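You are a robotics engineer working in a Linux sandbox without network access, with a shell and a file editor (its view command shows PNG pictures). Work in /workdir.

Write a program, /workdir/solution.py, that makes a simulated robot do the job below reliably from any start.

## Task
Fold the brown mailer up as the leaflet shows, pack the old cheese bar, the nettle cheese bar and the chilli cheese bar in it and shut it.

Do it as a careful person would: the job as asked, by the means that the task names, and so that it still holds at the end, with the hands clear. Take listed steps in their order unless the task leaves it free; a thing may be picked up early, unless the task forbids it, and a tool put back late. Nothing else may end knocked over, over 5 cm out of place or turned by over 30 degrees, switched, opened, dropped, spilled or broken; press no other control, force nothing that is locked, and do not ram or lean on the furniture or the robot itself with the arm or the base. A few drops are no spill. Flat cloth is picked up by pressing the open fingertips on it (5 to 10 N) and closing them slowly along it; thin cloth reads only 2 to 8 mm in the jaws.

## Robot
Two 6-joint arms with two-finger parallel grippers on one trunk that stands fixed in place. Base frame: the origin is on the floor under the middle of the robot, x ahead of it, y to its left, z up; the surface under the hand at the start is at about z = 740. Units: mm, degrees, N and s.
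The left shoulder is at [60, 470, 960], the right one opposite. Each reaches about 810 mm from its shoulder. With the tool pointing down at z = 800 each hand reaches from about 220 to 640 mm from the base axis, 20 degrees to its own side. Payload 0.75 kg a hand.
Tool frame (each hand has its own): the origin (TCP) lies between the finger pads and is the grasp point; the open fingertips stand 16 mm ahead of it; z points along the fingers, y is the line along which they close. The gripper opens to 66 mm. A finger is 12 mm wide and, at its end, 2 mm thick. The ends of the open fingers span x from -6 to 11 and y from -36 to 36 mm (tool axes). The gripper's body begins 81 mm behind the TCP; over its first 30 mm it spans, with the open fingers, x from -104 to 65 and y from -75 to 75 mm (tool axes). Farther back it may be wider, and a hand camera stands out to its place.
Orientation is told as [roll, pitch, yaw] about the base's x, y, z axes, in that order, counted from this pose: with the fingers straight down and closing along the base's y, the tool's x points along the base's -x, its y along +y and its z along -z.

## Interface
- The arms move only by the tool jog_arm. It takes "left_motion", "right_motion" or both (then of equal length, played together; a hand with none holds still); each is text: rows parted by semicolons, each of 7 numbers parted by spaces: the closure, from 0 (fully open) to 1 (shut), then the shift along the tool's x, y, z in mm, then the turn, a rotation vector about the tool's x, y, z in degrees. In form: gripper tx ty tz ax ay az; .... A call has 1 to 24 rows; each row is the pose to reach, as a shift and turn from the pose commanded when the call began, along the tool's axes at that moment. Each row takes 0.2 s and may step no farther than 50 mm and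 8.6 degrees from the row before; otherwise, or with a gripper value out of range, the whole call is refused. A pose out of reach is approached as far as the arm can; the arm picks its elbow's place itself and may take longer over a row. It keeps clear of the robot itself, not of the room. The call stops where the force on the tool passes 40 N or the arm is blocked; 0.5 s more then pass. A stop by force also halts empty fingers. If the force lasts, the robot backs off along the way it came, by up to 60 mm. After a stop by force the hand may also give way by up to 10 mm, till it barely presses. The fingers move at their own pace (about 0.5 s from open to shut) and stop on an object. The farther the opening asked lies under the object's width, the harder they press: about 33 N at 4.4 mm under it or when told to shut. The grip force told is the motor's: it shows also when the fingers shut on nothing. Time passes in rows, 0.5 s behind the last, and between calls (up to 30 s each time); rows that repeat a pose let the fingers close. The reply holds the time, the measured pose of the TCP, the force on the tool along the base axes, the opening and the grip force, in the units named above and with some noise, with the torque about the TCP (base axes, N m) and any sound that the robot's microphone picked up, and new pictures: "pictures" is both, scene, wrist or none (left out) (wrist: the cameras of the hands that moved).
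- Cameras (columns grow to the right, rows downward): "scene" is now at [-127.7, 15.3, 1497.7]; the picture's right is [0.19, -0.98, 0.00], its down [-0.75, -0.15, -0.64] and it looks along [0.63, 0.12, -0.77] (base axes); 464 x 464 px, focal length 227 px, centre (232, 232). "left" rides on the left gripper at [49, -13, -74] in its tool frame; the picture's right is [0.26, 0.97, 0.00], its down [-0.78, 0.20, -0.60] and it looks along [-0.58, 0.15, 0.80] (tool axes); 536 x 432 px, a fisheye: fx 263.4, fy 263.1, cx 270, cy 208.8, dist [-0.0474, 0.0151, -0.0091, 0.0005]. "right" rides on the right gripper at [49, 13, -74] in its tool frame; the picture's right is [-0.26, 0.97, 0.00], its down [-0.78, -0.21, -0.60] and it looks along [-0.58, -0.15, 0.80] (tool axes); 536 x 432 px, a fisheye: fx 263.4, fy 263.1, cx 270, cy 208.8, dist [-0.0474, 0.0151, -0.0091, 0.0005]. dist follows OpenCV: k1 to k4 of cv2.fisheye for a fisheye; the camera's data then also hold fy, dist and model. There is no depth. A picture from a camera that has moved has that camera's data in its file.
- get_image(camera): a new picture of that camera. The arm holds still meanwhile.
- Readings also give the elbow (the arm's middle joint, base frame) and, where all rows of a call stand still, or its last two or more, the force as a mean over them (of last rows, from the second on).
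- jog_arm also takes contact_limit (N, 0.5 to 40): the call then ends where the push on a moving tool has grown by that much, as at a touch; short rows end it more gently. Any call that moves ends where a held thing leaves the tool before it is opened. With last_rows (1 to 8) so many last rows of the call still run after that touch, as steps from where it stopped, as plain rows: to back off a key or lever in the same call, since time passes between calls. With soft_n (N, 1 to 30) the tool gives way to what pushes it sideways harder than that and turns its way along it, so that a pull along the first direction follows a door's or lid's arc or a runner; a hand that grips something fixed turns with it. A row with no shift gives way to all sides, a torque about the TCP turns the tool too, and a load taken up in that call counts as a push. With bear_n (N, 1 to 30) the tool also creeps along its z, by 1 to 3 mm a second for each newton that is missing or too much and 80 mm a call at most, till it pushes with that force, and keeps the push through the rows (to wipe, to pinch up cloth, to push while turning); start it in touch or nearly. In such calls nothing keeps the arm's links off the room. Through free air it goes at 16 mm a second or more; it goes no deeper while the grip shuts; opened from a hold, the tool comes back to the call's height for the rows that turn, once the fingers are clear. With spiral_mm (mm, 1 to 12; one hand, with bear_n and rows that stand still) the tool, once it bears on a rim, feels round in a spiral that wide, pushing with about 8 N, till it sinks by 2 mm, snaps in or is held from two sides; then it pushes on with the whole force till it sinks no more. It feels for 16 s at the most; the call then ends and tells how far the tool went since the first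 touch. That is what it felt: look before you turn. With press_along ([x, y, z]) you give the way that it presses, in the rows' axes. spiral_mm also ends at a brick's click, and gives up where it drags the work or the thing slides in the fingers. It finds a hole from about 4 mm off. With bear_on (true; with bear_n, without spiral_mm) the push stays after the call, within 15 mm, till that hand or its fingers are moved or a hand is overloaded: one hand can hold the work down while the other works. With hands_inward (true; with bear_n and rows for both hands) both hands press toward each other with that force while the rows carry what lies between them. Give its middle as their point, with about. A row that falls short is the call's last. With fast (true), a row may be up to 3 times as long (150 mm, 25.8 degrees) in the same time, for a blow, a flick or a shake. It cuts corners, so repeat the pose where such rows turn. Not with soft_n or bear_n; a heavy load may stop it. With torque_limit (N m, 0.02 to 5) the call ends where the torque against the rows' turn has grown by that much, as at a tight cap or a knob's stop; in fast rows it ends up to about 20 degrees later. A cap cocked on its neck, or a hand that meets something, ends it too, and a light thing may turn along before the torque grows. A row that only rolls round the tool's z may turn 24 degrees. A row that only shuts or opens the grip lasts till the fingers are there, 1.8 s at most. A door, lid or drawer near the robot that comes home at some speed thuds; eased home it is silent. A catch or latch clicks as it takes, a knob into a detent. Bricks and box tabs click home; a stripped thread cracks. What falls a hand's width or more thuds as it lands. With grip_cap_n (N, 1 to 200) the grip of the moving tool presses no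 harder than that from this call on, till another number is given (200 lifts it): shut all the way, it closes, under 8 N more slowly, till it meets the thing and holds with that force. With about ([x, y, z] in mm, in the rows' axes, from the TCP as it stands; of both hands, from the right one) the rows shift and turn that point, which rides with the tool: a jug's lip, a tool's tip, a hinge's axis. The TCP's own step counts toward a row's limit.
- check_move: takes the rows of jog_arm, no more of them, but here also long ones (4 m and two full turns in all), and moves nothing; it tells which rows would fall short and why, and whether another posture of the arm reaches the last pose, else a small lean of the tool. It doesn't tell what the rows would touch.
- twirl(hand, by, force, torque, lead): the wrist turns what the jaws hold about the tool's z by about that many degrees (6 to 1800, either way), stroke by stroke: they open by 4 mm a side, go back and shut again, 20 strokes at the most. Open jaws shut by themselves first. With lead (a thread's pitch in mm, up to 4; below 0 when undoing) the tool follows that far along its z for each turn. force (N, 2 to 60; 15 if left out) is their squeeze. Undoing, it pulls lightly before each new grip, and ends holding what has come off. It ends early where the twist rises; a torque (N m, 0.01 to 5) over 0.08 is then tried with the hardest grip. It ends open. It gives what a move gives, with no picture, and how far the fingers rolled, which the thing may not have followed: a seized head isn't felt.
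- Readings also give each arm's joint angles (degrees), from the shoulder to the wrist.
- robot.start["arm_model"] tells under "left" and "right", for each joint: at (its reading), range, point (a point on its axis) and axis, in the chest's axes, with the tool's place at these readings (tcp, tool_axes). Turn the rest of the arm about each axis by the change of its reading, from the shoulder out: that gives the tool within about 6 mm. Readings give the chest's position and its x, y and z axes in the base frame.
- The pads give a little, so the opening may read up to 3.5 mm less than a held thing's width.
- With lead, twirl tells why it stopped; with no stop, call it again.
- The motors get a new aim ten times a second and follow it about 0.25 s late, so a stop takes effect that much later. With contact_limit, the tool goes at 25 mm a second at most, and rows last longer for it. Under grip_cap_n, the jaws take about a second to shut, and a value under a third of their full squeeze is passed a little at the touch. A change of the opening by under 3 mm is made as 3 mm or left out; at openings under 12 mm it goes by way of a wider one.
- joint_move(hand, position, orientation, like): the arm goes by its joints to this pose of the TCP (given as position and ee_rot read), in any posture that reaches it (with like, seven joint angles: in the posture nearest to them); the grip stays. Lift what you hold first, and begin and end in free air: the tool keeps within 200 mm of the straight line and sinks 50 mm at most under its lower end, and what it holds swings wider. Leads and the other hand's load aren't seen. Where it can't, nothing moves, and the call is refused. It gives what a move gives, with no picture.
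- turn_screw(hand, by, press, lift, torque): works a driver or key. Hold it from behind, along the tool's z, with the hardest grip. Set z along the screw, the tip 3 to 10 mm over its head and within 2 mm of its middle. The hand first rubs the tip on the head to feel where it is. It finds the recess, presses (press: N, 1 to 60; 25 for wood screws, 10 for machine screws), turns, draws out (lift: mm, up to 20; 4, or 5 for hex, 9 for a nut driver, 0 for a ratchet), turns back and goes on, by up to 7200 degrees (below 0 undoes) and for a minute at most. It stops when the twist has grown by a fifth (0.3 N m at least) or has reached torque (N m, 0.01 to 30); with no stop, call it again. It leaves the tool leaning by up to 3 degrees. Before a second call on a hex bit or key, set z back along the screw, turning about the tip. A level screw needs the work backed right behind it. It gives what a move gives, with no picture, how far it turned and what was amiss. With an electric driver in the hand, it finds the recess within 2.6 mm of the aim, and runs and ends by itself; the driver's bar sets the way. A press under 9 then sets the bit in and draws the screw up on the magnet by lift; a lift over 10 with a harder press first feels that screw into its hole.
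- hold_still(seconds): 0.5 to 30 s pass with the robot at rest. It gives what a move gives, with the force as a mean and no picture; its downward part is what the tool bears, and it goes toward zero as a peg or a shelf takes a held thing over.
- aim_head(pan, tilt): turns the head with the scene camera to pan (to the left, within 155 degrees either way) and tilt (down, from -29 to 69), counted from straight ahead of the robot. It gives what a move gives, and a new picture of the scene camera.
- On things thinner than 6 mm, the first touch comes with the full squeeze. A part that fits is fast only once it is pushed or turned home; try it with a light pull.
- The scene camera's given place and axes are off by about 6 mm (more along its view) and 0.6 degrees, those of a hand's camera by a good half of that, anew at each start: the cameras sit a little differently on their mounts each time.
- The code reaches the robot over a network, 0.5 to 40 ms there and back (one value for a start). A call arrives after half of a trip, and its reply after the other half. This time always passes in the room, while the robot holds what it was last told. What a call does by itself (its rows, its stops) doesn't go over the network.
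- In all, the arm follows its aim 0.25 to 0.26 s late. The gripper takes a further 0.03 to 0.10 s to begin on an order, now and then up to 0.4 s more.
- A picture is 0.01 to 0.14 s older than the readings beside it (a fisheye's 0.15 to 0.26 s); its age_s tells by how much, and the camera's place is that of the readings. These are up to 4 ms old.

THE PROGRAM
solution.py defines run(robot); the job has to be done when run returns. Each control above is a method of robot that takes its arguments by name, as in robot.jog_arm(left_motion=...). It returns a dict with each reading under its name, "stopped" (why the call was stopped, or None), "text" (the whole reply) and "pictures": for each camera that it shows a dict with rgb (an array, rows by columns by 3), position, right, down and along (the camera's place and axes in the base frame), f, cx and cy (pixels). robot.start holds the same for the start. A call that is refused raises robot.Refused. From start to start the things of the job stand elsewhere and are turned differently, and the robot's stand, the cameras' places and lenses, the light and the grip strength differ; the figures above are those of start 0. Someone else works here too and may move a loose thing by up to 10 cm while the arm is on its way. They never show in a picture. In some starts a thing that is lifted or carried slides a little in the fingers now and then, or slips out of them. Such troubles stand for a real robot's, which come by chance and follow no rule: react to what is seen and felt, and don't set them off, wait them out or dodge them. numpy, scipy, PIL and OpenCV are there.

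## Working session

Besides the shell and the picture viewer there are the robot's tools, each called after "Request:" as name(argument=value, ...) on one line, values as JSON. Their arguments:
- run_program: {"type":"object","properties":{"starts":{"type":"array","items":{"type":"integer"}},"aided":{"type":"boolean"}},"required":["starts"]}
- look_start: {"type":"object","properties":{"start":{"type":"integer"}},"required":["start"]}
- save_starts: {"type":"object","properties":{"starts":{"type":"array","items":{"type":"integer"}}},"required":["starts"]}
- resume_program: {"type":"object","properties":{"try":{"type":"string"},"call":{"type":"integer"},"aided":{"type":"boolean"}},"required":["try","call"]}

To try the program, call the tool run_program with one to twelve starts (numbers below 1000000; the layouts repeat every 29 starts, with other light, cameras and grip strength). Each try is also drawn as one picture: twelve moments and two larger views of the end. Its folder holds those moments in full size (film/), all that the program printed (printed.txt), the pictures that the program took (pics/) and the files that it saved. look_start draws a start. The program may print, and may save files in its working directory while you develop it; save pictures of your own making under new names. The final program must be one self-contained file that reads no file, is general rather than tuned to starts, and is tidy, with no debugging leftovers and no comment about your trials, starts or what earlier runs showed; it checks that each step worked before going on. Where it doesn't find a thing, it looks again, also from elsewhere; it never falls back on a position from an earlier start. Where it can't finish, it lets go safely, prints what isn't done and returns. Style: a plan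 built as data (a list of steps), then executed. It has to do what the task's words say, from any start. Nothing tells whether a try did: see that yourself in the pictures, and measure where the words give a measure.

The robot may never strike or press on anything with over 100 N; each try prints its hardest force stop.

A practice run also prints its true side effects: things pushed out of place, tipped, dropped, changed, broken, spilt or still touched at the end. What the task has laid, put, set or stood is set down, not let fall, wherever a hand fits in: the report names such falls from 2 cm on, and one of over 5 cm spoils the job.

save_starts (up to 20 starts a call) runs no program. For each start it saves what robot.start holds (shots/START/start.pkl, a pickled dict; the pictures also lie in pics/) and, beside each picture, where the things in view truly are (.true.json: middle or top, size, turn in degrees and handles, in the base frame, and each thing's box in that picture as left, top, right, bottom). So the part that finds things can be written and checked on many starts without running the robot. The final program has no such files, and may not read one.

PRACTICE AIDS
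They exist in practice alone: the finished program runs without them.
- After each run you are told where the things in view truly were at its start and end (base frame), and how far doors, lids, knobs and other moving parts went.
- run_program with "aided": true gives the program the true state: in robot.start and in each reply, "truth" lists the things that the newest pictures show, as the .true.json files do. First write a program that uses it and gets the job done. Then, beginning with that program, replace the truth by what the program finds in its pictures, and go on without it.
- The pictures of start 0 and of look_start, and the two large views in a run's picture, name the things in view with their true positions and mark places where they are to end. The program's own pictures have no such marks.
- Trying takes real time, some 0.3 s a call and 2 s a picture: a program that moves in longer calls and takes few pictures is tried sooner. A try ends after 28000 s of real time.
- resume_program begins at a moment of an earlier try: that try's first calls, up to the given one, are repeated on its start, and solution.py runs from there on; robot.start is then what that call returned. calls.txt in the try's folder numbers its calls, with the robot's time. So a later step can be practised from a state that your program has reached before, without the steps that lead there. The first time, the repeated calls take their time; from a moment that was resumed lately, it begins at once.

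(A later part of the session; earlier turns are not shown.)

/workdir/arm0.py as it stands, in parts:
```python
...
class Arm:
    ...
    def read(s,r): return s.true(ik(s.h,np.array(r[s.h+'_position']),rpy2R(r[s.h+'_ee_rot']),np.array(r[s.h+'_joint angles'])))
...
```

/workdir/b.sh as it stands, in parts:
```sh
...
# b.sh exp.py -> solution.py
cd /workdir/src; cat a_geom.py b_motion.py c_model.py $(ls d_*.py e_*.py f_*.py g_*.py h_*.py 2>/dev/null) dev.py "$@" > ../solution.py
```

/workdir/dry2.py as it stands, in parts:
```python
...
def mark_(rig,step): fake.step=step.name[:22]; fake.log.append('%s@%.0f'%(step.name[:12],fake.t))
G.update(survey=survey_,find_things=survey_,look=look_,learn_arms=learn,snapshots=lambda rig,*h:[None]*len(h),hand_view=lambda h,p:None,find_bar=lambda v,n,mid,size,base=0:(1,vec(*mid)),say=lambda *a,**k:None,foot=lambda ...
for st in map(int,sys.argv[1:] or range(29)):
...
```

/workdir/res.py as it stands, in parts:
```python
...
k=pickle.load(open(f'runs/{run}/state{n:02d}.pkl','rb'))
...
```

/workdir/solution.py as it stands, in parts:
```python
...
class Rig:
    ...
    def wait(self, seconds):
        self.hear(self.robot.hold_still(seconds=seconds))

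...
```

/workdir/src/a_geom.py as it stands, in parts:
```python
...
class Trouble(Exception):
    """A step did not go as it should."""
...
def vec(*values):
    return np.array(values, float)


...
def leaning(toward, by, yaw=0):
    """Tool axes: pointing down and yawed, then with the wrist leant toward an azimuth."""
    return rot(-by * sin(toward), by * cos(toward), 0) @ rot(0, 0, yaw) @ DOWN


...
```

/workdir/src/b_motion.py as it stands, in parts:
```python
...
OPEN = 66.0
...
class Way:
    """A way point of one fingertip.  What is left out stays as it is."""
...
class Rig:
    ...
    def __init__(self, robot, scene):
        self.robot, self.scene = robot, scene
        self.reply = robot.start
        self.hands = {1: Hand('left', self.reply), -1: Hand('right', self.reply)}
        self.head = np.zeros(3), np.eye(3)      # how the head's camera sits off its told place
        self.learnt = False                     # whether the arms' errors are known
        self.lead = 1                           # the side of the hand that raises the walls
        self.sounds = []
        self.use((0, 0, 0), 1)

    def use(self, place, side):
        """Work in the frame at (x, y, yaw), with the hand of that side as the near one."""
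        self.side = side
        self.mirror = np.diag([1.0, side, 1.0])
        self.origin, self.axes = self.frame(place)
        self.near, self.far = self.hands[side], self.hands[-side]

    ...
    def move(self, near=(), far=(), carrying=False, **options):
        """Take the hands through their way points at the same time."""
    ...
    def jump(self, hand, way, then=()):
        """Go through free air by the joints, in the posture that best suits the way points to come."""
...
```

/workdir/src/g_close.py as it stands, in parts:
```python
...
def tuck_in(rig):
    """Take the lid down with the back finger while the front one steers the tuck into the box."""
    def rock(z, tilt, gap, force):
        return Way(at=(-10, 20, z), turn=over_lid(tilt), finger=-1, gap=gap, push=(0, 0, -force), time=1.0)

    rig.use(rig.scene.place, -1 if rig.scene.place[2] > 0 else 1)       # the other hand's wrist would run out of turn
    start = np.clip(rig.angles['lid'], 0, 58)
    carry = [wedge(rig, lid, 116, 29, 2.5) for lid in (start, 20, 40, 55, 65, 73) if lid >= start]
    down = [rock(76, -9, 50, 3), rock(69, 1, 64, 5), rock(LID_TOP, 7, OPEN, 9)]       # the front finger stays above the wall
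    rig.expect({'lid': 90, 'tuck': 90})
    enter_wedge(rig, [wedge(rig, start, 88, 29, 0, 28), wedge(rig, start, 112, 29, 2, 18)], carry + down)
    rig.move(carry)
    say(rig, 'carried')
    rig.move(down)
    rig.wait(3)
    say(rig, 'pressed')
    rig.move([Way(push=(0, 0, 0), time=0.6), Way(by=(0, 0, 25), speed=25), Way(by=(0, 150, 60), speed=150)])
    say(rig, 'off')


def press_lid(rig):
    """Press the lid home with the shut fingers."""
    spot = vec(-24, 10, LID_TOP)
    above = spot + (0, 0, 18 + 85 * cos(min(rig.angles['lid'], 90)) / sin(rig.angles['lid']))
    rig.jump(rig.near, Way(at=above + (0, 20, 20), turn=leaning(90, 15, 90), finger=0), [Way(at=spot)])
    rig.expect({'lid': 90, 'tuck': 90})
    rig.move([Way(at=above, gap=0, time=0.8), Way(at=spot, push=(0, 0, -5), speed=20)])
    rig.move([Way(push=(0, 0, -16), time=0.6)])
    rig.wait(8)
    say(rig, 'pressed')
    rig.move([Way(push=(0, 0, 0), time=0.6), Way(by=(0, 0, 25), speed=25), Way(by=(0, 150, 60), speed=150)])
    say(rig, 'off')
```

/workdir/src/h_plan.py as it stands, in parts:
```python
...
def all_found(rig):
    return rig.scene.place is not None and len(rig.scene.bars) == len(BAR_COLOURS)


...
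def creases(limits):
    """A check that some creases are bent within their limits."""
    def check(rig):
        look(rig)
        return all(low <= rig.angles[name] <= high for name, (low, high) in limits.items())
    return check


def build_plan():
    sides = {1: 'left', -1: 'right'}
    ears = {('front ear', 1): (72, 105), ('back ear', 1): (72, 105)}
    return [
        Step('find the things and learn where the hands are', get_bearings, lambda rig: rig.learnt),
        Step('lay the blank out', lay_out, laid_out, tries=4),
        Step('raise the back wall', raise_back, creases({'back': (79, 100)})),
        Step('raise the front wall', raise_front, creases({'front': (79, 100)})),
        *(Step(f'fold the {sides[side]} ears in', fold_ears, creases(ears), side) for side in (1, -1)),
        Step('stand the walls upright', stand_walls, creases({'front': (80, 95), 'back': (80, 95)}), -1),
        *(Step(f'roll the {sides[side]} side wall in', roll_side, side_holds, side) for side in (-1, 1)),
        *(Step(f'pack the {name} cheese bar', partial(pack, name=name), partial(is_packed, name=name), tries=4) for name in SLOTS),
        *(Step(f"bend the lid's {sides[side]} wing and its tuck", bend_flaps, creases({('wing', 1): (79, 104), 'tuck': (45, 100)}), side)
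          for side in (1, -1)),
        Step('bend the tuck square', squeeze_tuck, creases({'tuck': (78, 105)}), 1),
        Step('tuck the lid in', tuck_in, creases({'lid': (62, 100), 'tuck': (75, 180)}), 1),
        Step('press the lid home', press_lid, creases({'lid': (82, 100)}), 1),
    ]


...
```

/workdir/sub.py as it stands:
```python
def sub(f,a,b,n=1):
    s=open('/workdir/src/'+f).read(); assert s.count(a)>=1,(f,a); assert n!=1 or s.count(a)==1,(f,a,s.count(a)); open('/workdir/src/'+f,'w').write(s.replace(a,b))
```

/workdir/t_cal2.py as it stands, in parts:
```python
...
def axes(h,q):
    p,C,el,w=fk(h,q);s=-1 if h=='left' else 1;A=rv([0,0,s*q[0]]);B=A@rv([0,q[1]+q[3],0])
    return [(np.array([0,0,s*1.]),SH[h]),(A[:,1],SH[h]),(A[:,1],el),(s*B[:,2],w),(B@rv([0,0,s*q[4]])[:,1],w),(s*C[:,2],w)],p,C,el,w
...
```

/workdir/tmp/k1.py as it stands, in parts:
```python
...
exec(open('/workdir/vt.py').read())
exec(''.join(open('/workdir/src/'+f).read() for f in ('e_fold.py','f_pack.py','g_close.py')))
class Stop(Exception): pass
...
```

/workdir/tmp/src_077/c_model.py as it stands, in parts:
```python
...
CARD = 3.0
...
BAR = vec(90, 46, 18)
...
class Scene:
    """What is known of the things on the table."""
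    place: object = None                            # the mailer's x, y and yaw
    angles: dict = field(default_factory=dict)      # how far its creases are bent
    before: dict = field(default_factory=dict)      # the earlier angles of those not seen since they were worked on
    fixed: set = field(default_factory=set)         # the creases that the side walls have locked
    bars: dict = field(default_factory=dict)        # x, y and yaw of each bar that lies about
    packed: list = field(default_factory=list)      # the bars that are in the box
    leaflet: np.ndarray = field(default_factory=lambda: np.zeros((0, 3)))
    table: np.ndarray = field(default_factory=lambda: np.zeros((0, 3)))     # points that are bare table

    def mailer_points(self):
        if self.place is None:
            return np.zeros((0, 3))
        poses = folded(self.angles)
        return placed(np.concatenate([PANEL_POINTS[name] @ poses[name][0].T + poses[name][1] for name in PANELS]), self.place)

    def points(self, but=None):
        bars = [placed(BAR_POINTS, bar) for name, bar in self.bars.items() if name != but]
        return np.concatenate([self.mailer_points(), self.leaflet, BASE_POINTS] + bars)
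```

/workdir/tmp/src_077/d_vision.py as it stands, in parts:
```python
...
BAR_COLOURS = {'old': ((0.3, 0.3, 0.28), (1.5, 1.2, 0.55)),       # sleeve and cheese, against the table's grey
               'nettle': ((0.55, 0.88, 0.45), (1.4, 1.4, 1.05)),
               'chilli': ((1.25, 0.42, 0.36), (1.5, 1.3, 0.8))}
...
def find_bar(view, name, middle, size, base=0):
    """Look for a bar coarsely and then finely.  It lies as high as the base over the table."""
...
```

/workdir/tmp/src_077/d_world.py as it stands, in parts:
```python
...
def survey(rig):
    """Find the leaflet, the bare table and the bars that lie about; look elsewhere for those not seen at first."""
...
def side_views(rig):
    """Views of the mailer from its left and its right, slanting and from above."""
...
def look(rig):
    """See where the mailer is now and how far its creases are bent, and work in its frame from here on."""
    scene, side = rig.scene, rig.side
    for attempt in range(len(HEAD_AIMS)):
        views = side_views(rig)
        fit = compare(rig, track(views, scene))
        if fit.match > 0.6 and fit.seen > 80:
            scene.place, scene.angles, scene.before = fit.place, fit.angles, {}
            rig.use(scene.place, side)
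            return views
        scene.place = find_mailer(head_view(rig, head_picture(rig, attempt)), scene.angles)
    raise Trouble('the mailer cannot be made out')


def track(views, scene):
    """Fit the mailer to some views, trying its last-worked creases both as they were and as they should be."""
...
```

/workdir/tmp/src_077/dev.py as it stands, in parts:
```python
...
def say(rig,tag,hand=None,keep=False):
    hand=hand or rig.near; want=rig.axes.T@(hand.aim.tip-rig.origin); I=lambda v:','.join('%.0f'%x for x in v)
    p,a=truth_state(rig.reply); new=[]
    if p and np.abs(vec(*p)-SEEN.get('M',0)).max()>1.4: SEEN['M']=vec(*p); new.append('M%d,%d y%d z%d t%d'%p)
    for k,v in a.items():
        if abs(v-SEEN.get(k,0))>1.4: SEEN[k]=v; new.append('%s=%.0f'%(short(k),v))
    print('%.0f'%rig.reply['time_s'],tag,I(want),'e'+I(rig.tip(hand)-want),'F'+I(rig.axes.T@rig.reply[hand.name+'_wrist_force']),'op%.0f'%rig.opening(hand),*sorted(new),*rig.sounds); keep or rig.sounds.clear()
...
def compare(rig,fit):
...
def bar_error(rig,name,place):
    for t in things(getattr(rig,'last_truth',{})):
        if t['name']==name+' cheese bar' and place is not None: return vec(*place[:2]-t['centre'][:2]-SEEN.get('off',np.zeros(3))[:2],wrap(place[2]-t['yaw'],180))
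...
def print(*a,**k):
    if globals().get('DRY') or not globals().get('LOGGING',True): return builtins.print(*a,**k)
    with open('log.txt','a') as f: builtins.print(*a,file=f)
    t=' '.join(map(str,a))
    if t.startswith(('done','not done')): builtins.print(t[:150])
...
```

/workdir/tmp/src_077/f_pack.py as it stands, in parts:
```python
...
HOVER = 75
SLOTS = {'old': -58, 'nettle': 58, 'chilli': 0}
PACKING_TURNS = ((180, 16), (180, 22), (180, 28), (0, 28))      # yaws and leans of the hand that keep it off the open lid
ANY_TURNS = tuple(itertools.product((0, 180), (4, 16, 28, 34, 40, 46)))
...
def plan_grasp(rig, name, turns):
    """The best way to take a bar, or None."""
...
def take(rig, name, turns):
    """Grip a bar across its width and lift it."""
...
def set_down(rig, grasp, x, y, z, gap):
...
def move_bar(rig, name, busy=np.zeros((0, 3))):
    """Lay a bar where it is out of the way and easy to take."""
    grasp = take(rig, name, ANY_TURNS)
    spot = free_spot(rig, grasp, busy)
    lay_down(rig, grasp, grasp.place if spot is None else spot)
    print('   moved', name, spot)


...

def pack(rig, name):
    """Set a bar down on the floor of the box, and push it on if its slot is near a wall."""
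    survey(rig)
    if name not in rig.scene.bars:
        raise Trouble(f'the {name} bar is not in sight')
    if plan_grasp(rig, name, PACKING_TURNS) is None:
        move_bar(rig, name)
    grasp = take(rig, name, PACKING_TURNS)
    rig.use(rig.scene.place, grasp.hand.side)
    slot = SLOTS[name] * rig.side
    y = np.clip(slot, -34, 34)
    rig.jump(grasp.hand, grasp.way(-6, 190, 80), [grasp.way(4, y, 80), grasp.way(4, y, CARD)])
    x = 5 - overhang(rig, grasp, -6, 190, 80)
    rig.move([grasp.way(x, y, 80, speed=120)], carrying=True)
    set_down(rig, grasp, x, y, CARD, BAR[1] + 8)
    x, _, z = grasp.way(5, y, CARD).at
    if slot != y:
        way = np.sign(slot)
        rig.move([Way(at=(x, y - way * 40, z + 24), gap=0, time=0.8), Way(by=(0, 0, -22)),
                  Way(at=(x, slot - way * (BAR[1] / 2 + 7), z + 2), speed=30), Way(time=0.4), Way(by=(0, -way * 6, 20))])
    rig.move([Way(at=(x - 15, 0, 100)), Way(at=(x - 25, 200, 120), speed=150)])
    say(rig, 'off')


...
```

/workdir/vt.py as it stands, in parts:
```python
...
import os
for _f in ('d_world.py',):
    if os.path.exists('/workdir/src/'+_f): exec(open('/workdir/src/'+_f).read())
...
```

```bash
cd /workdir && python3 - <<'E'
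from sub import sub
s=open('src/f_pack.py').read()
i=s.index('def pack(rig, name):')
s=s[:i]+'''def spot_in_box(rig, name):
    """Where the last look has shown a bar in the box, or None."""
    match, place = max((find_bar(view, name, rig.origin, 150, CARD) for view in rig.views), key=lambda rated: rated[0])
    print('   in box', name, '%.2f' % match, place, bar_error(rig, name, place))
    spot = rig.axes[:2, :2].T @ (place - rig.origin)[:2] if match > 0.54 else None
    return spot if spot is not None and (np.abs(spot) < (35, 85)).all() else None


def set_in(rig, name, end):
    """Set a bar down on the floor of the box, as near to its left or right end as the fingers allow."""
    survey(rig)
    if name not in rig.scene.bars:
        raise Trouble(f'the {name} bar is not in sight')
    if plan_grasp(rig, name, PACKING_TURNS) is None:
        move_bar(rig, name)
    grasp = take(rig, name, PACKING_TURNS)
    rig.use(rig.scene.place, grasp.hand.side)
    y = 34 * end * rig.side
    rig.jump(grasp.hand, grasp.way(-6, 190, 80), [grasp.way(4, y, 80), grasp.way(4, y, CARD)])
    x = 5 - overhang(rig, grasp, -6, 190, 80)
    rig.move([grasp.way(x, y, 80, speed=120)], carrying=True)
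    set_down(rig, grasp, x, y, CARD, BAR[1] + 8)
    return grasp.way(5, y, CARD).at[:2]


def pack(rig, name):
    """Put a bar in the box unless it has slipped in.  The first two are pushed on toward its ends, the last one lies between them."""
    free = [end for end in (-1, 1) if end not in rig.scene.packed.values()] + [0]
    spot, reach = spot_in_box(rig, name), 40
    if spot is None:
        end = free[0]
        spot = set_in(rig, name, end)
    else:
        end, reach = int(np.sign(spot[1])) * rig.side, 48
        end = end if end in free else 0
        rig.jump(rig.near, Way(at=(0, 190, 100), turn=leaning(180, 16, 180), finger=0), [Way(at=(0, -48, 10))])
        rig.move([Way(at=(0, 0, 100), gap=0, speed=150)])
    way, x = end * rig.side, np.clip(spot[0], -10, 10)
    if way:
        rig.move([Way(at=(x, way * min(way * spot[1] - reach, 15), 33), gap=0, time=0.8), Way(by=(0, 0, -22)),
                  Way(at=(x, way * 28, 11), speed=30), Way(time=0.4), Way(by=(0, -way * 6, 20))])
    rig.scene.packed[name] = end
    rig.move([Way(by=(-15, 0, 68)), Way(at=(x - 25, 200, 120), speed=150)])
    say(rig, 'off')


def is_packed(rig, name):
    look(rig)
    if spot_in_box(rig, name) is None:
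        rig.scene.packed.pop(name, None)
    return name in rig.scene.packed
'''
s=s.replace("SLOTS = {'old': -58, 'nettle': 58, 'chilli': 0}\n","")
open('src/f_pack.py','w').write(s)
sub('h_plan.py','for name in SLOTS)','for name in BAR_COLOURS)')
sub('c_model.py',"packed: list = field(default_factory=list)      # the bars that are in the box","packed: dict = field(default_factory=dict)      # for each bar in the box, at which end it lies (0: in between)")
sub('d_world.py','''        views = side_views(rig)
        fit = compare(rig, track(views, scene))''','''        rig.views = side_views(rig)
        fit = compare(rig, track(rig.views, scene))''')
sub('d_world.py','''            rig.use(scene.place, side)
            return views
''','''            return rig.use(scene.place, side)
''')
sub('b_motion.py','''        self.sounds = []
''','''        self.views, self.sounds = [], []        # of the last look, and what has been heard
''')
s=open('res.py').read()
s=s.replace("    return rig\n","    rig.scene.packed={{n:e for n,e in zip(rig.scene.packed,(-1,1,0))}} if isinstance(rig.scene.packed,list) else rig.scene.packed\n    if k['step'].startswith('pack'): rig.use(rig.scene.place,1); look(rig)\n    return rig\n")
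open('res.py','w').write(s)
s=open('dry2.py').read()
s=s.replace("G.update(survey","G['spot_in_box']=lambda rig,name: vec(0,0) if name in rig.scene.packed else None\nG.update(survey")
open('dry2.py','w').write(s)
E
cat > src/x1.py <<'E'

_overhang=overhang; DROPS={'old':20,'chilli':45}
def overhang(rig,grasp,x,y,z):
    r=_overhang(rig,grasp,x,y,z)
    if grasp.name in DROPS:
        rig.move([grasp.way(5-r,DROPS.pop(grasp.name),80,speed=120),Way(gap=OPEN,time=0.4)],grip_cap_n=200); raise Trouble('test drop')
    return r
E
./b.sh; python3 dry2.py 0 3 | cut -c1-200; grep -n "^==" runs/078_start1/log.txt | sed -n 10,11p; python3 res.py 078_start1 10 9 "pack the old cheese bar" x1.py
```

```text
0 lead 1 t1001 c534 cpu7 moved nettle [460.  440.  -33.7] | moved chilli [ 520.  -200.    -2.6] | done 
      
3 lead -1 t1050 c565 cpu8 moved old [520.  200.  -57.4] | moved nettle [440.  440.  -33.9] | moved chilli [ 480.  -380.    40.6] | done 
      
82:== 746 pack the old cheese bar lead 1
93:== 801 pack the nettle cheese bar lead 1
078_start1 pack the old cheese bar call 495
```

Request:
resume_program(try="078_start1", call=495, aided=true)

```text
start 1: the program ran to its end; ended at 1225 s after 319 calls; force stops 0; side effects: bar old was dropped, not set down; bar chilli was dropped, not set down; old cheese bar was let fall 7 cm into its place; chilli cheese bar was let fall 5 cm into its place; picture: runs/081_start1/film.png
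truly, at the start (base frame, mm): brown mailer middle [366.0, 64.0, 741.0], turned -101.0 degrees; old cheese bar middle [452.0, 477.0, 749.0], turned 127.0 degrees; brown mailer inside top [369.0, 64.0, 743.0], turned -101.0 degrees; nettle cheese bar middle [376.0, 352.0, 749.0], turned -40.0 degrees; chilli cheese bar middle [532.0, -184.0, 749.0], turned -60.0 degrees; brown mailer right front ear middle [255.0, -42.0, 741.0], turned to -0.0 degrees (shut 90.0, open 0.0); brown mailer right outer wall middle [340.0, -66.0, 741.0], turned to -0.0 degrees (shut 90.0, open 0.0); brown mailer right wall top middle [333.0, -98.0, 741.0], turned to 0.0 degrees (shut 90.0, open 0.0); brown mailer right inner wall middle [327.0, -130.0, 741.0], turned to 0.0 degrees (shut 90.0, open 0.0); brown mailer front wall middle [279.0, 82.0, 741.0], turned to 0.0 degrees (shut 90.0, open 0.0); brown mailer right back ear middle [426.0, -76.0, 741.0], turned to 0.0 degrees (shut 90.0, open 0.0); brown mailer left inner wall middle [404.0, 259.0, 741.0], turned to 0.0 degrees (shut 90.0, open 0.0); brown mailer left front ear middle [305.0, 205.0, 741.0], turned to -0.0 degrees (shut 90.0, open 0.0); brown mailer left wall top middle [398.0, 227.0, 741.0], turned to 0.0 degrees (shut 90.0, open 0.0); brown mailer back wall middle [452.0, 47.0, 741.0], turned to -0.0 degrees (shut 90.0, open 0.0); brown mailer left outer wall middle [392.0, 195.0, 741.0], turned to -0.0 degrees (shut 90.0, open 0.0)
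truly, at the end (base frame, mm): brown mailer left wall top middle [392.0, 103.0, 801.0], turned to 88.1 degrees (shut 90.0, open 0.0); brown mailer right wall top middle [391.0, -97.0, 801.0], turned to 87.0 degrees (shut 90.0, open 0.0); brown mailer left outer wall middle [392.0, 106.0, 771.0], turned to 89.5 degrees (shut 90.0, open 0.0); brown mailer left lid wing middle [392.0, 95.0, 777.0], turned to 89.0 degrees (shut 90.0, open 0.0); brown mailer left inner wall middle [392.0, 99.0, 772.0], turned to 91.2 degrees (shut 90.0, open 0.0); brown mailer right outer wall middle [391.0, -101.0, 771.0], turned to 89.5 degrees (shut 90.0, open 0.0); brown mailer right lid wing middle [391.0, -88.0, 777.0], turned to 92.8 degrees (shut 90.0, open 0.0); brown mailer right inner wall middle [391.0, -94.0, 772.0], turned to 92.3 degrees (shut 90.0, open 0.0); brown mailer lid middle [392.0, 3.0, 798.0], turned to 90.9 degrees (shut 90.0, open 0.0); brown mailer back wall middle [450.0, 2.0, 771.0], turned to 91.2 degrees (shut 90.0, open 0.0); brown mailer tuck flap middle [336.0, 3.0, 770.0], turned to 90.0 degrees (shut 90.0, open 0.0); brown mailer front wall middle [332.0, 3.0, 771.0], turned to 89.2 degrees (shut 90.0, open 0.0)
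truly, parts that move: brown mailer right front ear turns from 90 (shut) to 0 (open) degrees: -0 at the start, -22.7 to 148.7 on the way, 89.5 at the end; brown mailer right outer wall turns from 90 (shut) to 0 (open) degrees: -0 at the start, -0.1 to 90.4 on the way, 89.5 at the end; brown mailer right wall top turns from 90 (shut) to 0 (open) degrees: 0 at the start, 0 to 97.3 on the way, 87 at the end; brown mailer right inner wall turns from 90 (shut) to 0 (open) degrees: 0 at the start, 0 to 110.6 on the way, 92.3 at the end; brown mailer front wall turns from 90 (shut) to 0 (open) degrees: 0 at the start, 0 to 144.5 on the way, 89.2 at the end; brown mailer right back ear turns from 90 (shut) to 0 (open) degrees: 0 at the start, -4.9 to 148.1 on the way, 89.5 at the end; brown mailer left inner wall turns from 90 (shut) to 0 (open) degrees: 0 at the start, 0 to 107 on the way, 91.2 at the end; brown mailer left front ear turns from 90 (shut) to 0 (open) degrees: -0 at the start, -22.7 to 144.8 on the way, 89.5 at the end
done
```

```bash
cd /workdir; grep -v "^    [onc]" runs/081_start1/log.txt | cut -c1-130 | grep -v "clamp\|bent\|over\| off \|grip" | head -60
```

```text
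754 LOOK 388,1,-1 d0.8,-1.4,0.2 m0.91/1068 
== 754 pack the old cheese bar lead 1
   in box old 0.40 [334.5 -40.7  90. ] [-115.2 -517.4  -37. ]
   in hand 0.77 [-3.  -2.1] 1 [-0.3 -2.5  1. ]
pack the old cheese bar: test drop
804 LOOK 387,1,-1 d0.5,-1.6,0.3 m0.91/1050 
   in box old 0.71 [390.3  21.1   0. ] [-0.5 -0.6  1. ]
== 804 pack the old cheese bar lead 1
   in box old 0.71 [390.3  21.1   0. ] [-0.5 -0.6  1. ]
834 LOOK 387,2,-1 d0.4,-1.3,0.2 m0.92/1061 
   in box old 0.71 [393.2  48.5 171. ] [-1.6 -9.3 -1. ]
== 834 pack the nettle cheese bar lead 1
   in box nettle 0.47 [394.2  56.4 173. ] [-126.6 -304.3   35. ]
   in hand 0.70 [-1. -2.] 1 [ 1.2 -2.3  1. ]
865 down 8,-34,8 e-1,-0,2 F-8,12,6 op46
890 LOOK 387,2,-1 d0.5,-1.3,0.2 m0.92/1048 
   in box nettle 0.62 [392.3 -51.5   0. ] [ 0.5 -2.3 -1. ]
== 890 pack the chilli cheese bar lead 1
   in box chilli 0.33 [392.9  53.5  -8. ] [-136.9  237.8   52. ]
   in hand 0.80 [-1.  0.] -1 [-0. -2. -1.]
pack the chilli cheese bar: test drop
942 LOOK 387,2,-1 d0.6,-1.3,0.2 m0.93/1067 
   in box chilli 0.76 [389. -34. 169.] [-1.8 12.2 -1. ]
== 942 pack the chilli cheese bar lead 1
   in box chilli 0.76 [389. -34. 169.] [-1.8 12.2 -1. ]
968 LOOK 387,2,-1 d0.5,-1.5,0.2 m0.93/1061 
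   in box chilli 0.76 [388.8 -34.3 169. ] [-2. 12. -1.]
== 968 bend the lid's left wing and its tuck lead 1
1061 LOOK 388,2,-1 d0.0,-1.0,0.4 m0.92/1228 t=56(60) Lw=84(88)
== 1061 bend the lid's right wing and its tuck lead 1
1132 LOOK 389,0,-1 d-0.1,-1.5,0.7 m0.94/1292 t=56(60) Lw=83(88) Rw=85(93)
== 1132 bend the tuck square lead 1
1141 in 24,20,164 e-1,0,-1 F2,-0,6 op58 t=111
1164 LOOK 389,0,-1 d0.4,-1.5,0.7 m0.96/1234 l=-1 t=90 Lw=81(88) Rw=83(93)
== 1164 tuck the lid in lead 1
1171 in 33,20,166 e-1,-1,1 F9,-7,2 op47 l=1 t=112
1176 carried -47,20,66 e-2,-2,1 F-0,-0,6 op42 b=91 l=71 t=118
1183 pressed -10,20,62 e-1,3,-1 F-3,4,9 op64 M392,3 y0 z741 t0 l=91 t=92
1195 LOOK 388,1,-0 d-1.7,-1.4,0.0 m0.84/1502 l=77 t=88(100) Lw=81(89) Rw=83(93)
== 1195 press the lid home lead 1
1211 pressed -24,10,62 e-4,1,-4 F2,-3,20 op0 l=91 t=90
1225 LOOK 389,1,-0 d-0.9,-1.4,0.0 m0.81/1515 l=85(91) t=95(90) Lw=81(89) Rw=83(93)
done
```

```bash
cd /workdir; for s in 6 8 13; do echo "-- $s"; awk '/== .*tuck the lid in/{p=1} p' runs/078_start$s/log.txt | tail -n +9 | grep -v "^==\|off -" | cut -c1-120; done; echo; awk '/== .*tuck the lid in/{p=1} p' runs/081_start1/log.txt | cut -c1-120;  awk '/== .*tuck the lid in/{p=1} p' runs/077_start0/log.txt | tail -n +9| cut -c1-120
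```

```text
-- 6
1142 l -10,20,76 e-1,-1,2 F-4,3,4 op49 l=76 t=100
1144 l -10,20,69 e1,1,-1 F-2,3,5 op62 M389,5 y-3 z741 t0 l=84 t=95
1146 l -10,20,62 e-0,2,-2 F-4,6,8 op65 l=91 t=90
1149 pressed -10,20,62 e-0,2,-2 F-3,5,8 op65
1160 LOOK 389,3,-4 d-0.7,0.2,0.1 m0.82/1512 l=85(91) t=97(90) Lw=87(94) Rw=86(91)
1176 pressed -24,10,62 e-4,1,-4 F1,-2,20 op0
1189 LOOK 389,3,-4 d-0.2,0.2,0.2 m0.81/1236 l=88(91) t=95(90) Lw=87(94) Rw=86(91)
done
-- 8
1149 l -10,20,76 e-2,-2,1 F-4,4,4 op49 l=79 t=99
1151 l -10,20,69 e-1,0,-1 F-4,5,5 op64 l=85 t=94
1152 l -10,20,62 e-2,2,-2 F-5,4,10 op64 l=91 t=89
1156 pressed -10,20,62 e-2,2,-2 F-4,5,9 op64
1167 LOOK 383,2,-7 d-0.5,-0.3,-0.0 m0.81/1176 l=90 t=91 Lw=88(94) Rw=81(89)
1181 pressed -24,10,62 e-3,2,-4 F-1,1,19 op0
1194 LOOK 383,2,-7 d-1.5,-0.5,0.0 m0.82/1178 l=90 t=92(89) Lw=88(94) Rw=81(89)
done
-- 13
1194 l -10,20,76 e-2,-2,0 F-5,4,4 op50 l=78 t=100
1196 l -10,20,69 e-0,1,-1 F-4,5,4 op64 l=84 t=95
1198 l -10,20,62 e-2,3,-3 F-5,7,12 op65 l=91 t=89
1202 pressed -10,20,62 e-2,3,-3 F-5,7,11 op65
1214 LOOK 400,-2,1 d-1.0,-0.3,-0.4 m0.91/1504 l=80 t=87(99) Lw=84(93) Rw=84(91)
1230 pressed -24,10,62 e-4,2,-5 F-1,1,19 op0 l=91
1244 LOOK 401,-3,1 d-0.4,-0.7,-0.4 m0.81/1262 l=88(91) t=93(89) Lw=84(93) Rw=84(91)
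done

== 1164 tuck the lid in lead 1
1171 in 33,20,166 e-1,-1,1 F9,-7,2 op47 l=1 t=112
1176 carried -47,20,66 e-2,-2,1 F-0,-0,6 op42 b=91 l=71 t=118
1183 pressed -10,20,62 e-1,3,-1 F-3,4,9 op64 M392,3 y0 z741 t0 l=91 t=92
1186 off -10,170,147 e3,-0,0 F8,-4,-2 op64 l=76 t=100
1195 LOOK 388,1,-0 d-1.7,-1.4,0.0 m0.84/1502 l=77 t=88(100) Lw=81(89) Rw=83(93)
== 1195 press the lid home lead 1
1211 pressed -24,10,62 e-4,1,-4 F2,-3,20 op0 l=91 t=90
1214 off -24,160,147 e-3,1,0 F6,-6,-2 op0
1225 LOOK 389,1,-0 d-0.9,-1.4,0.0 m0.81/1515 l=85(91) t=95(90) Lw=81(89) Rw=83(93)
done
1141 l -10,20,76 e-1,-1,1 F-4,4,3 op50 l=77 t=100
1142 l -10,20,69 e0,1,-1 F-2,4,4 op64 l=84 t=95
1144 l -10,20,62 e-2,2,-3 F-4,5,9 op64 l=91 t=91
1147 pressed -10,20,62 e-2,2,-3 F-4,5,9 op64
1150 off -10,170,147 e-2,-1,-0 F5,-4,-2 op64
1159 LOOK 387,-3,-2 d-0.4,1.7,0.3 m0.81/1475 l=86(90) t=106(91) Lw=84(92) Rw=87(94)
== 1159 press the lid home lead 1
1175 pressed -24,10,62 e-2,2,-5 F0,1,18 op0
1178 off -24,160,147 e0,-0,-1 F6,-5,-2 op0
1188 LOOK 387,-3,-2 d-0.5,1.6,0.3 m0.80/1494 l=86(91) t=114(90) Lw=84(92) Rw=87(94)
done
```

```bash
cd /workdir && python3 - <<'E'
from sub import sub
sub('g_close.py','''    rig.move([Way(push=(0, 0, -16), time=0.6)])
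    rig.wait(8)
''','''    rig.move([Way(push=(0, 0, -16), time=0.6)])
    rig.wait(15)
''')
sub('g_close.py','''    rig.move(down)
    rig.wait(3)
''','''    rig.move(down)
    rig.wait(10)
''')
sub('h_plan.py',"creases({'lid': (82, 100)}), 1),","creases({'lid': (82.5, 100)}), 1, tries=4),")
E
./b.sh; rm -rf tmp/src_082; cp -r src tmp/src_082; python3 dry2.py 4 | cut -c1-150; grep -c DROPS solution.py
```

```text
4 lead -1 t1026 c540 cpu6 moved old [440.  440.  -33.9] | moved chilli [ 480.  -380.    40.6] | done 
      
0
```

Request:
run_program(starts=[14,15,16,17,18,21,23,24,25,26,27,28], aided=true)

```text
start 14: the program ran to its end; ended at 1247 s after 807 calls; force stops 0; side effects: none; picture: runs/082_start14/film.png
truly, at the start (base frame, mm): brown mailer middle [367.0, -11.0, 741.0], turned -61.0 degrees; old cheese bar middle [332.0, 313.0, 749.0], turned -113.0 degrees; brown mailer inside top [370.0, -9.0, 743.0], turned -61.0 degrees; nettle cheese bar middle [554.0, 374.0, 749.0], turned 123.0 degrees; chilli cheese bar middle [502.0, -305.0, 749.0], turned -75.0 degrees; brown mailer front wall middle [290.0, -54.0, 741.0], turned to 0.0 degrees (shut 90.0, open 0.0); brown mailer left wall top middle [286.0, 134.0, 741.0], turned to 0.0 degrees (shut 90.0, open 0.0); brown mailer right front ear middle [352.0, -163.0, 741.0], turned to -0.0 degrees (shut 90.0, open 0.0); brown mailer left inner wall middle [271.0, 163.0, 741.0], turned to 0.0 degrees (shut 90.0, open 0.0); brown mailer left outer wall middle [302.0, 106.0, 741.0], turned to -0.0 degrees (shut 90.0, open 0.0); brown mailer left front ear middle [229.0, 57.0, 741.0], turned to -0.0 degrees (shut 90.0, open 0.0); brown mailer left back ear middle [382.0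, 142.0, 741.0], turned to 0.0 degrees (shut 90.0, open 0.0); brown mailer right outer wall middle [431.0, -127.0, 741.0], turned to -0.0 degrees (shut 90.0, open 0.0); brown mailer back wall middle [444.0, 32.0, 741.0], turned to -0.0 degrees (shut 90.0, open 0.0); brown mailer right wall top middle [447.0, -156.0, 741.0], turned to 0.0 degrees (shut 90.0, open 0.0); brown mailer left lid wing middle [466.0, 174.0, 741.0], turned to 0.0 degrees (shut 90.0, open 0.0)
truly, at the end (base frame, mm): brown mailer right wall top middle [394.0, -105.0, 801.0], turned to 87.6 degrees (shut 90.0, open 0.0); brown mailer right outer wall middle [394.0, -109.0, 771.0], turned to 89.5 degrees (shut 90.0, open 0.0); brown mailer left wall top middle [381.0, 95.0, 801.0], turned to 87.4 degrees (shut 90.0, open 0.0); brown mailer right inner wall middle [394.0, -102.0, 772.0], turned to 91.7 degrees (shut 90.0, open 0.0); brown mailer left outer wall middle [380.0, 98.0, 771.0], turned to 89.5 degrees (shut 90.0, open 0.0); brown mailer left lid wing middle [381.0, 86.0, 776.0], turned to 92.3 degrees (shut 90.0, open 0.0)
truly, parts that move: brown mailer front wall turns from 90 (shut) to 0 (open) degrees: 0 at the start, 0 to 144.4 on the way, 89.3 at the end; brown mailer left wall top turns from 90 (shut) to 0 (open) degrees: 0 at the start, -0.1 to 98.6 on the way, 87.4 at the end; brown mailer right front ear turns from 90 (shut) to 0 (open) degrees: -0 at the start, -22.6 to 150.7 on the way, 89.5 at the end; brown mailer left inner wall turns from 90 (shut) to 0 (open) degrees: 0 at the start, 0 to 107.3 on the way, 91.9 at the end; brown mailer left outer wall turns from 90 (shut) to 0 (open) degrees: -0 at the start, -0.1 to 90.4 on the way, 89.5 at the end; brown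 mailer left front ear turns from 90 (shut) to 0 (open) degrees: -0 at the start, -22.6 to 143.5 on the way, 89.5 at the end; brown mailer left back ear turns from 90 (shut) to 0 (open) degrees: 0 at the start, -5 to 145.9 on the way, 89.5 at the end; brown mailer right outer wall turns from 90 (shut) to 0 (open) degrees: -0 at the start, -0.1 to 91 on the way, 89.5 at the end
done

start 15: the program ran to its end; ended at 1000 s after 670 calls; force stops 0; side effects: none; picture: runs/082_start15/film.png
truly, at the start (base frame, mm): brown mailer middle [295.0, -10.0, 741.0], turned -116.0 degrees; old cheese bar middle [346.0, 326.0, 749.0], turned -134.0 degrees; brown mailer inside top [299.0, -12.0, 743.0], turned -116.0 degrees; nettle cheese bar middle [491.0, 204.0, 749.0], turned -67.0 degrees; chilli cheese bar middle [444.0, -336.0, 749.0], turned -125.0 degrees; brown mailer left inner wall middle [381.0, 168.0, 741.0], turned to 0.0 degrees (shut 90.0, open 0.0); brown mailer left wall top middle [367.0, 139.0, 741.0], turned to 0.0 degrees (shut 90.0, open 0.0); brown mailer left outer wall middle [353.0, 109.0, 741.0], turned to -0.0 degrees (shut 90.0, open 0.0); brown mailer left front ear middle [272.0, 141.0, 741.0], turned to -0.0 degrees (shut 90.0, open 0.0); brown mailer left back ear middle [429.0, 65.0, 741.0], turned to 0.0 degrees (shut 90.0, open 0.0); brown mailer right outer wall middle [238.0, -130.0, 741.0], turned to -0.0 degrees (shut 90.0, open 0.0); brown mailer back wall middle [375.0, -49.0, 741.0], turned to -0.0 degrees (shut 90.0, open 0.0); brown mailer right back ear middle [319.0, -162.0, 741.0], turned to 0.0 degrees (shut 90.0, open 0.0); brown mailer right wall top middle [223.0, -160.0, 741.0], turned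 to 0.0 degrees (shut 90.0, open 0.0); brown mailer front wall middle [216.0, 28.0, 741.0], turned to 0.0 degrees (shut 90.0, open 0.0); brown mailer right front ear middle [162.0, -86.0, 741.0], turned to -0.0 degrees (shut 90.0, open 0.0)
truly, at the end (base frame, mm): brown mailer middle [381.0, -8.0, 741.0], turned -81.0 degrees; old cheese bar middle [398.0, -60.0, 752.0], turned 9.0 degrees; brown mailer inside top [385.0, -7.0, 743.0], turned -81.0 degrees; nettle cheese bar middle [491.0, 204.0, 749.0], turned -67.0 degrees; chilli cheese bar middle [443.0, -459.0, 749.0], turned -149.0 degrees; brown mailer left lid wing middle [424.0, 114.0, 859.0], turned to 0.0 degrees (shut 90.0, open 0.0); brown mailer right lid wing middle [458.0, -111.0, 859.0], turned to 1.4 degrees (shut 90.0, open 0.0); brown mailer right wall top middle [397.0, -107.0, 801.0], turned to 87.1 degrees (shut 90.0, open 0.0); brown mailer left wall top middle [366.0, 91.0, 801.0], turned to 87.2 degrees (shut 90.0, open 0.0); brown mailer right front ear middle [364.0, -112.0, 770.0], turned to 89.5 degrees (shut 90.0, open 0.0); brown mailer right outer wall middle [397.0, -110.0, 771.0], turned to 89.5 degrees (shut 90.0, open 0.0); brown mailer left outer wall middle [366.0, 94.0, 771.0], turned to 89.5 degrees (shut 90.0, open 0.0); brown mailer right inner wall middle [396.0, -103.0, 772.0], turned to 92.2 degrees (shut 90.0, open 0.0); brown mailer right back ear middle [430.0, -102.0, 770.0], turned to 89.5 degrees (shut 90.0, open 0.0)
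truly, parts that move: brown mailer left inner wall turns from 90 (shut) to 0 (open) degrees: 0 at the start, -0.3 to 106.7 on the way, 92.1 at the end; brown mailer left wall top turns from 90 (shut) to 0 (open) degrees: 0 at the start, -0.2 to 98.5 on the way, 87.2 at the end; brown mailer left outer wall turns from 90 (shut) to 0 (open) degrees: -0 at the start, -0.1 to 90.4 on the way, 89.5 at the end; brown mailer left front ear turns from 90 (shut) to 0 (open) degrees: -0 at the start, -26.6 to 144.9 on the way, 89.5 at the end; brown mailer left back ear turns from 90 (shut) to 0 (open) degrees: 0 at the start, -1.1 to 143.5 on the way, 89.5 at the end; brown mailer right outer wall turns from 90 (shut) to 0 (open) degrees: -0 at the start, -0.1 to 90.3 on the way, 89.5 at the end; brown mailer back wall turns from 90 (shut) to 0 (open) degrees: -0 at the start, -0 to 143.1 on the way, 89.3 at the end; brown mailer right back ear turns from 90 (shut) to 0 (open) degrees: 0 at the start, -18.9 to 147.1 on the way, 89.5 at the end
not done: pack the nettle cheese bar; pack the chilli cheese bar; bend the lid's left wing and its tuck; bend the lid's right wing and its tuck; bend

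start 16: the program ran to its end; ended at 759 s after 533 calls; force stops 3, the hardest at 52 N; side effects: none; picture: runs/082_start16/film.png
truly, at the start (base frame, mm): brown mailer middle [322.0, -2.0, 741.0], turned -60.0 degrees; old cheese bar middle [296.0, 419.0, 749.0], turned -27.0 degrees; brown mailer inside top [325.0, 0.0, 743.0], turned -60.0 degrees; nettle cheese bar middle [514.0, 237.0, 749.0], turned 11.0 degrees; chilli cheese bar middle [487.0, -246.0, 749.0], turned 4.0 degrees; brown mailer right outer wall middle [388.0, -117.0, 741.0], turned to -0.0 degrees (shut 90.0, open 0.0); brown mailer right front ear middle [309.0, -155.0, 741.0], turned to -0.0 degrees (shut 90.0, open 0.0); brown mailer right wall top middle [405.0, -145.0, 741.0], turned to 0.0 degrees (shut 90.0, open 0.0); brown mailer front wall middle [245.0, -46.0, 741.0], turned to 0.0 degrees (shut 90.0, open 0.0); brown mailer left lid wing middle [417.0, 185.0, 741.0], turned to 0.0 degrees (shut 90.0, open 0.0); brown mailer right back ear middle [460.0, -67.0, 741.0], turned to 0.0 degrees (shut 90.0, open 0.0); brown mailer right inner wall middle [421.0, -173.0, 741.0], turned to 0.0 degrees (shut 90.0, open 0.0); brown mailer back wall middle [398.0, 43.0, 741.0], turned to -0.0 degrees (shut 90.0, open 0.0); brown mailer tuck flap middle [545.0, 128.0, 741.0], turned to -0.0 degrees (shut 90.0, open 0.0); brown mailer left back ear middle [334.0, 151.0, 741.0], turned to 0.0 degrees (shut 90.0, open 0.0); brown mailer lid middle [473.0, 86.0, 741.0], turned to -0.0 degrees (shut 90.0, open 0.0)
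truly, at the end (base frame, mm): brown mailer middle [369.0, 12.0, 741.0], turned -98.0 degrees; old cheese bar middle [434.0, 456.0, 749.0], turned 148.0 degrees; brown mailer inside top [373.0, 12.0, 743.0], turned -98.0 degrees; nettle cheese bar middle [516.0, 355.0, 749.0], turned -42.0 degrees; chilli cheese bar middle [493.0, -360.0, 749.0], turned 43.0 degrees; brown mailer left inner wall middle [395.0, 209.0, 742.0], turned to 0.7 degrees (shut 90.0, open 0.0); brown mailer right inner wall middle [342.0, -183.0, 749.0], turned to 13.8 degrees (shut 90.0, open 0.0); brown mailer left wall top middle [391.0, 177.0, 742.0], turned to 0.8 degrees (shut 90.0, open 0.0); brown mailer right lid wing middle [426.0, -110.0, 858.0], turned to 1.5 degrees (shut 90.0, open 0.0); brown mailer left lid wing middle [457.0, 115.0, 858.0], turned to 0.1 degrees (shut 90.0, open 0.0); brown mailer right wall top middle [346.0, -152.0, 742.0], turned to 0.2 degrees (shut 90.0, open 0.0); brown mailer left front ear middle [347.0, 118.0, 772.0], turned to 85.0 degrees (shut 90.0, open 0.0); brown mailer left outer wall middle [387.0, 144.0, 742.0], turned to 0.0 degrees (shut 90.0, open 0.0); brown mailer right outer wall middle [351.0, -120.0, 742.0], turned to 0.0 degrees (shut 90.0, open 0.0); brown mailer left back ear middle [419.0, 108.0, 773.0], turned to 85.1 degrees (shut 90.0, open 0.0); brown mailer right front ear middle [320.0, -82.0, 772.0], turned to 89.4 degrees (shut 90.0, open 0.0)
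truly, parts that move: brown mailer right outer wall turns from 90 (shut) to 0 (open) degrees: -0 at the start, -0.1 to 0.4 on the way, 0 at the end; brown mailer right front ear turns from 90 (shut) to 0 (open) degrees: -0 at the start, -16.4 to 151.3 on the way, 89.4 at the end; brown mailer right wall top turns from 90 (shut) to 0 (open) degrees: 0 at the start, 0 to 4.2 on the way, 0.2 at the end; brown mailer front wall turns from 90 (shut) to 0 (open) degrees: 0 at the start, 0 to 142.2 on the way, 84.4 at the end; brown mailer left lid wing turns from 90 (shut) to 0 (open) degrees: 0 at the start, 0 to 0.1 on the way, 0.1 at the end; brown mailer right back ear turns from 90 (shut) to 0 (open) degrees: 0 at the start, -6.4 to 148.2 on the way, 87.3 at the end; brown mailer right inner wall turns from 90 (shut) to 0 (open) degrees: 0 at the start, 0 to 33 on the way, 13.8 at the end; brown mailer back wall turns from 90 (shut) to 0 (open) degrees: -0 at the start, -0 to 144 on the way, 82.6 at the end
not done: roll the right side wall in; roll the left side wall in; pack the old cheese bar; pack the nettle cheese bar; pack the chilli cheese bar; be

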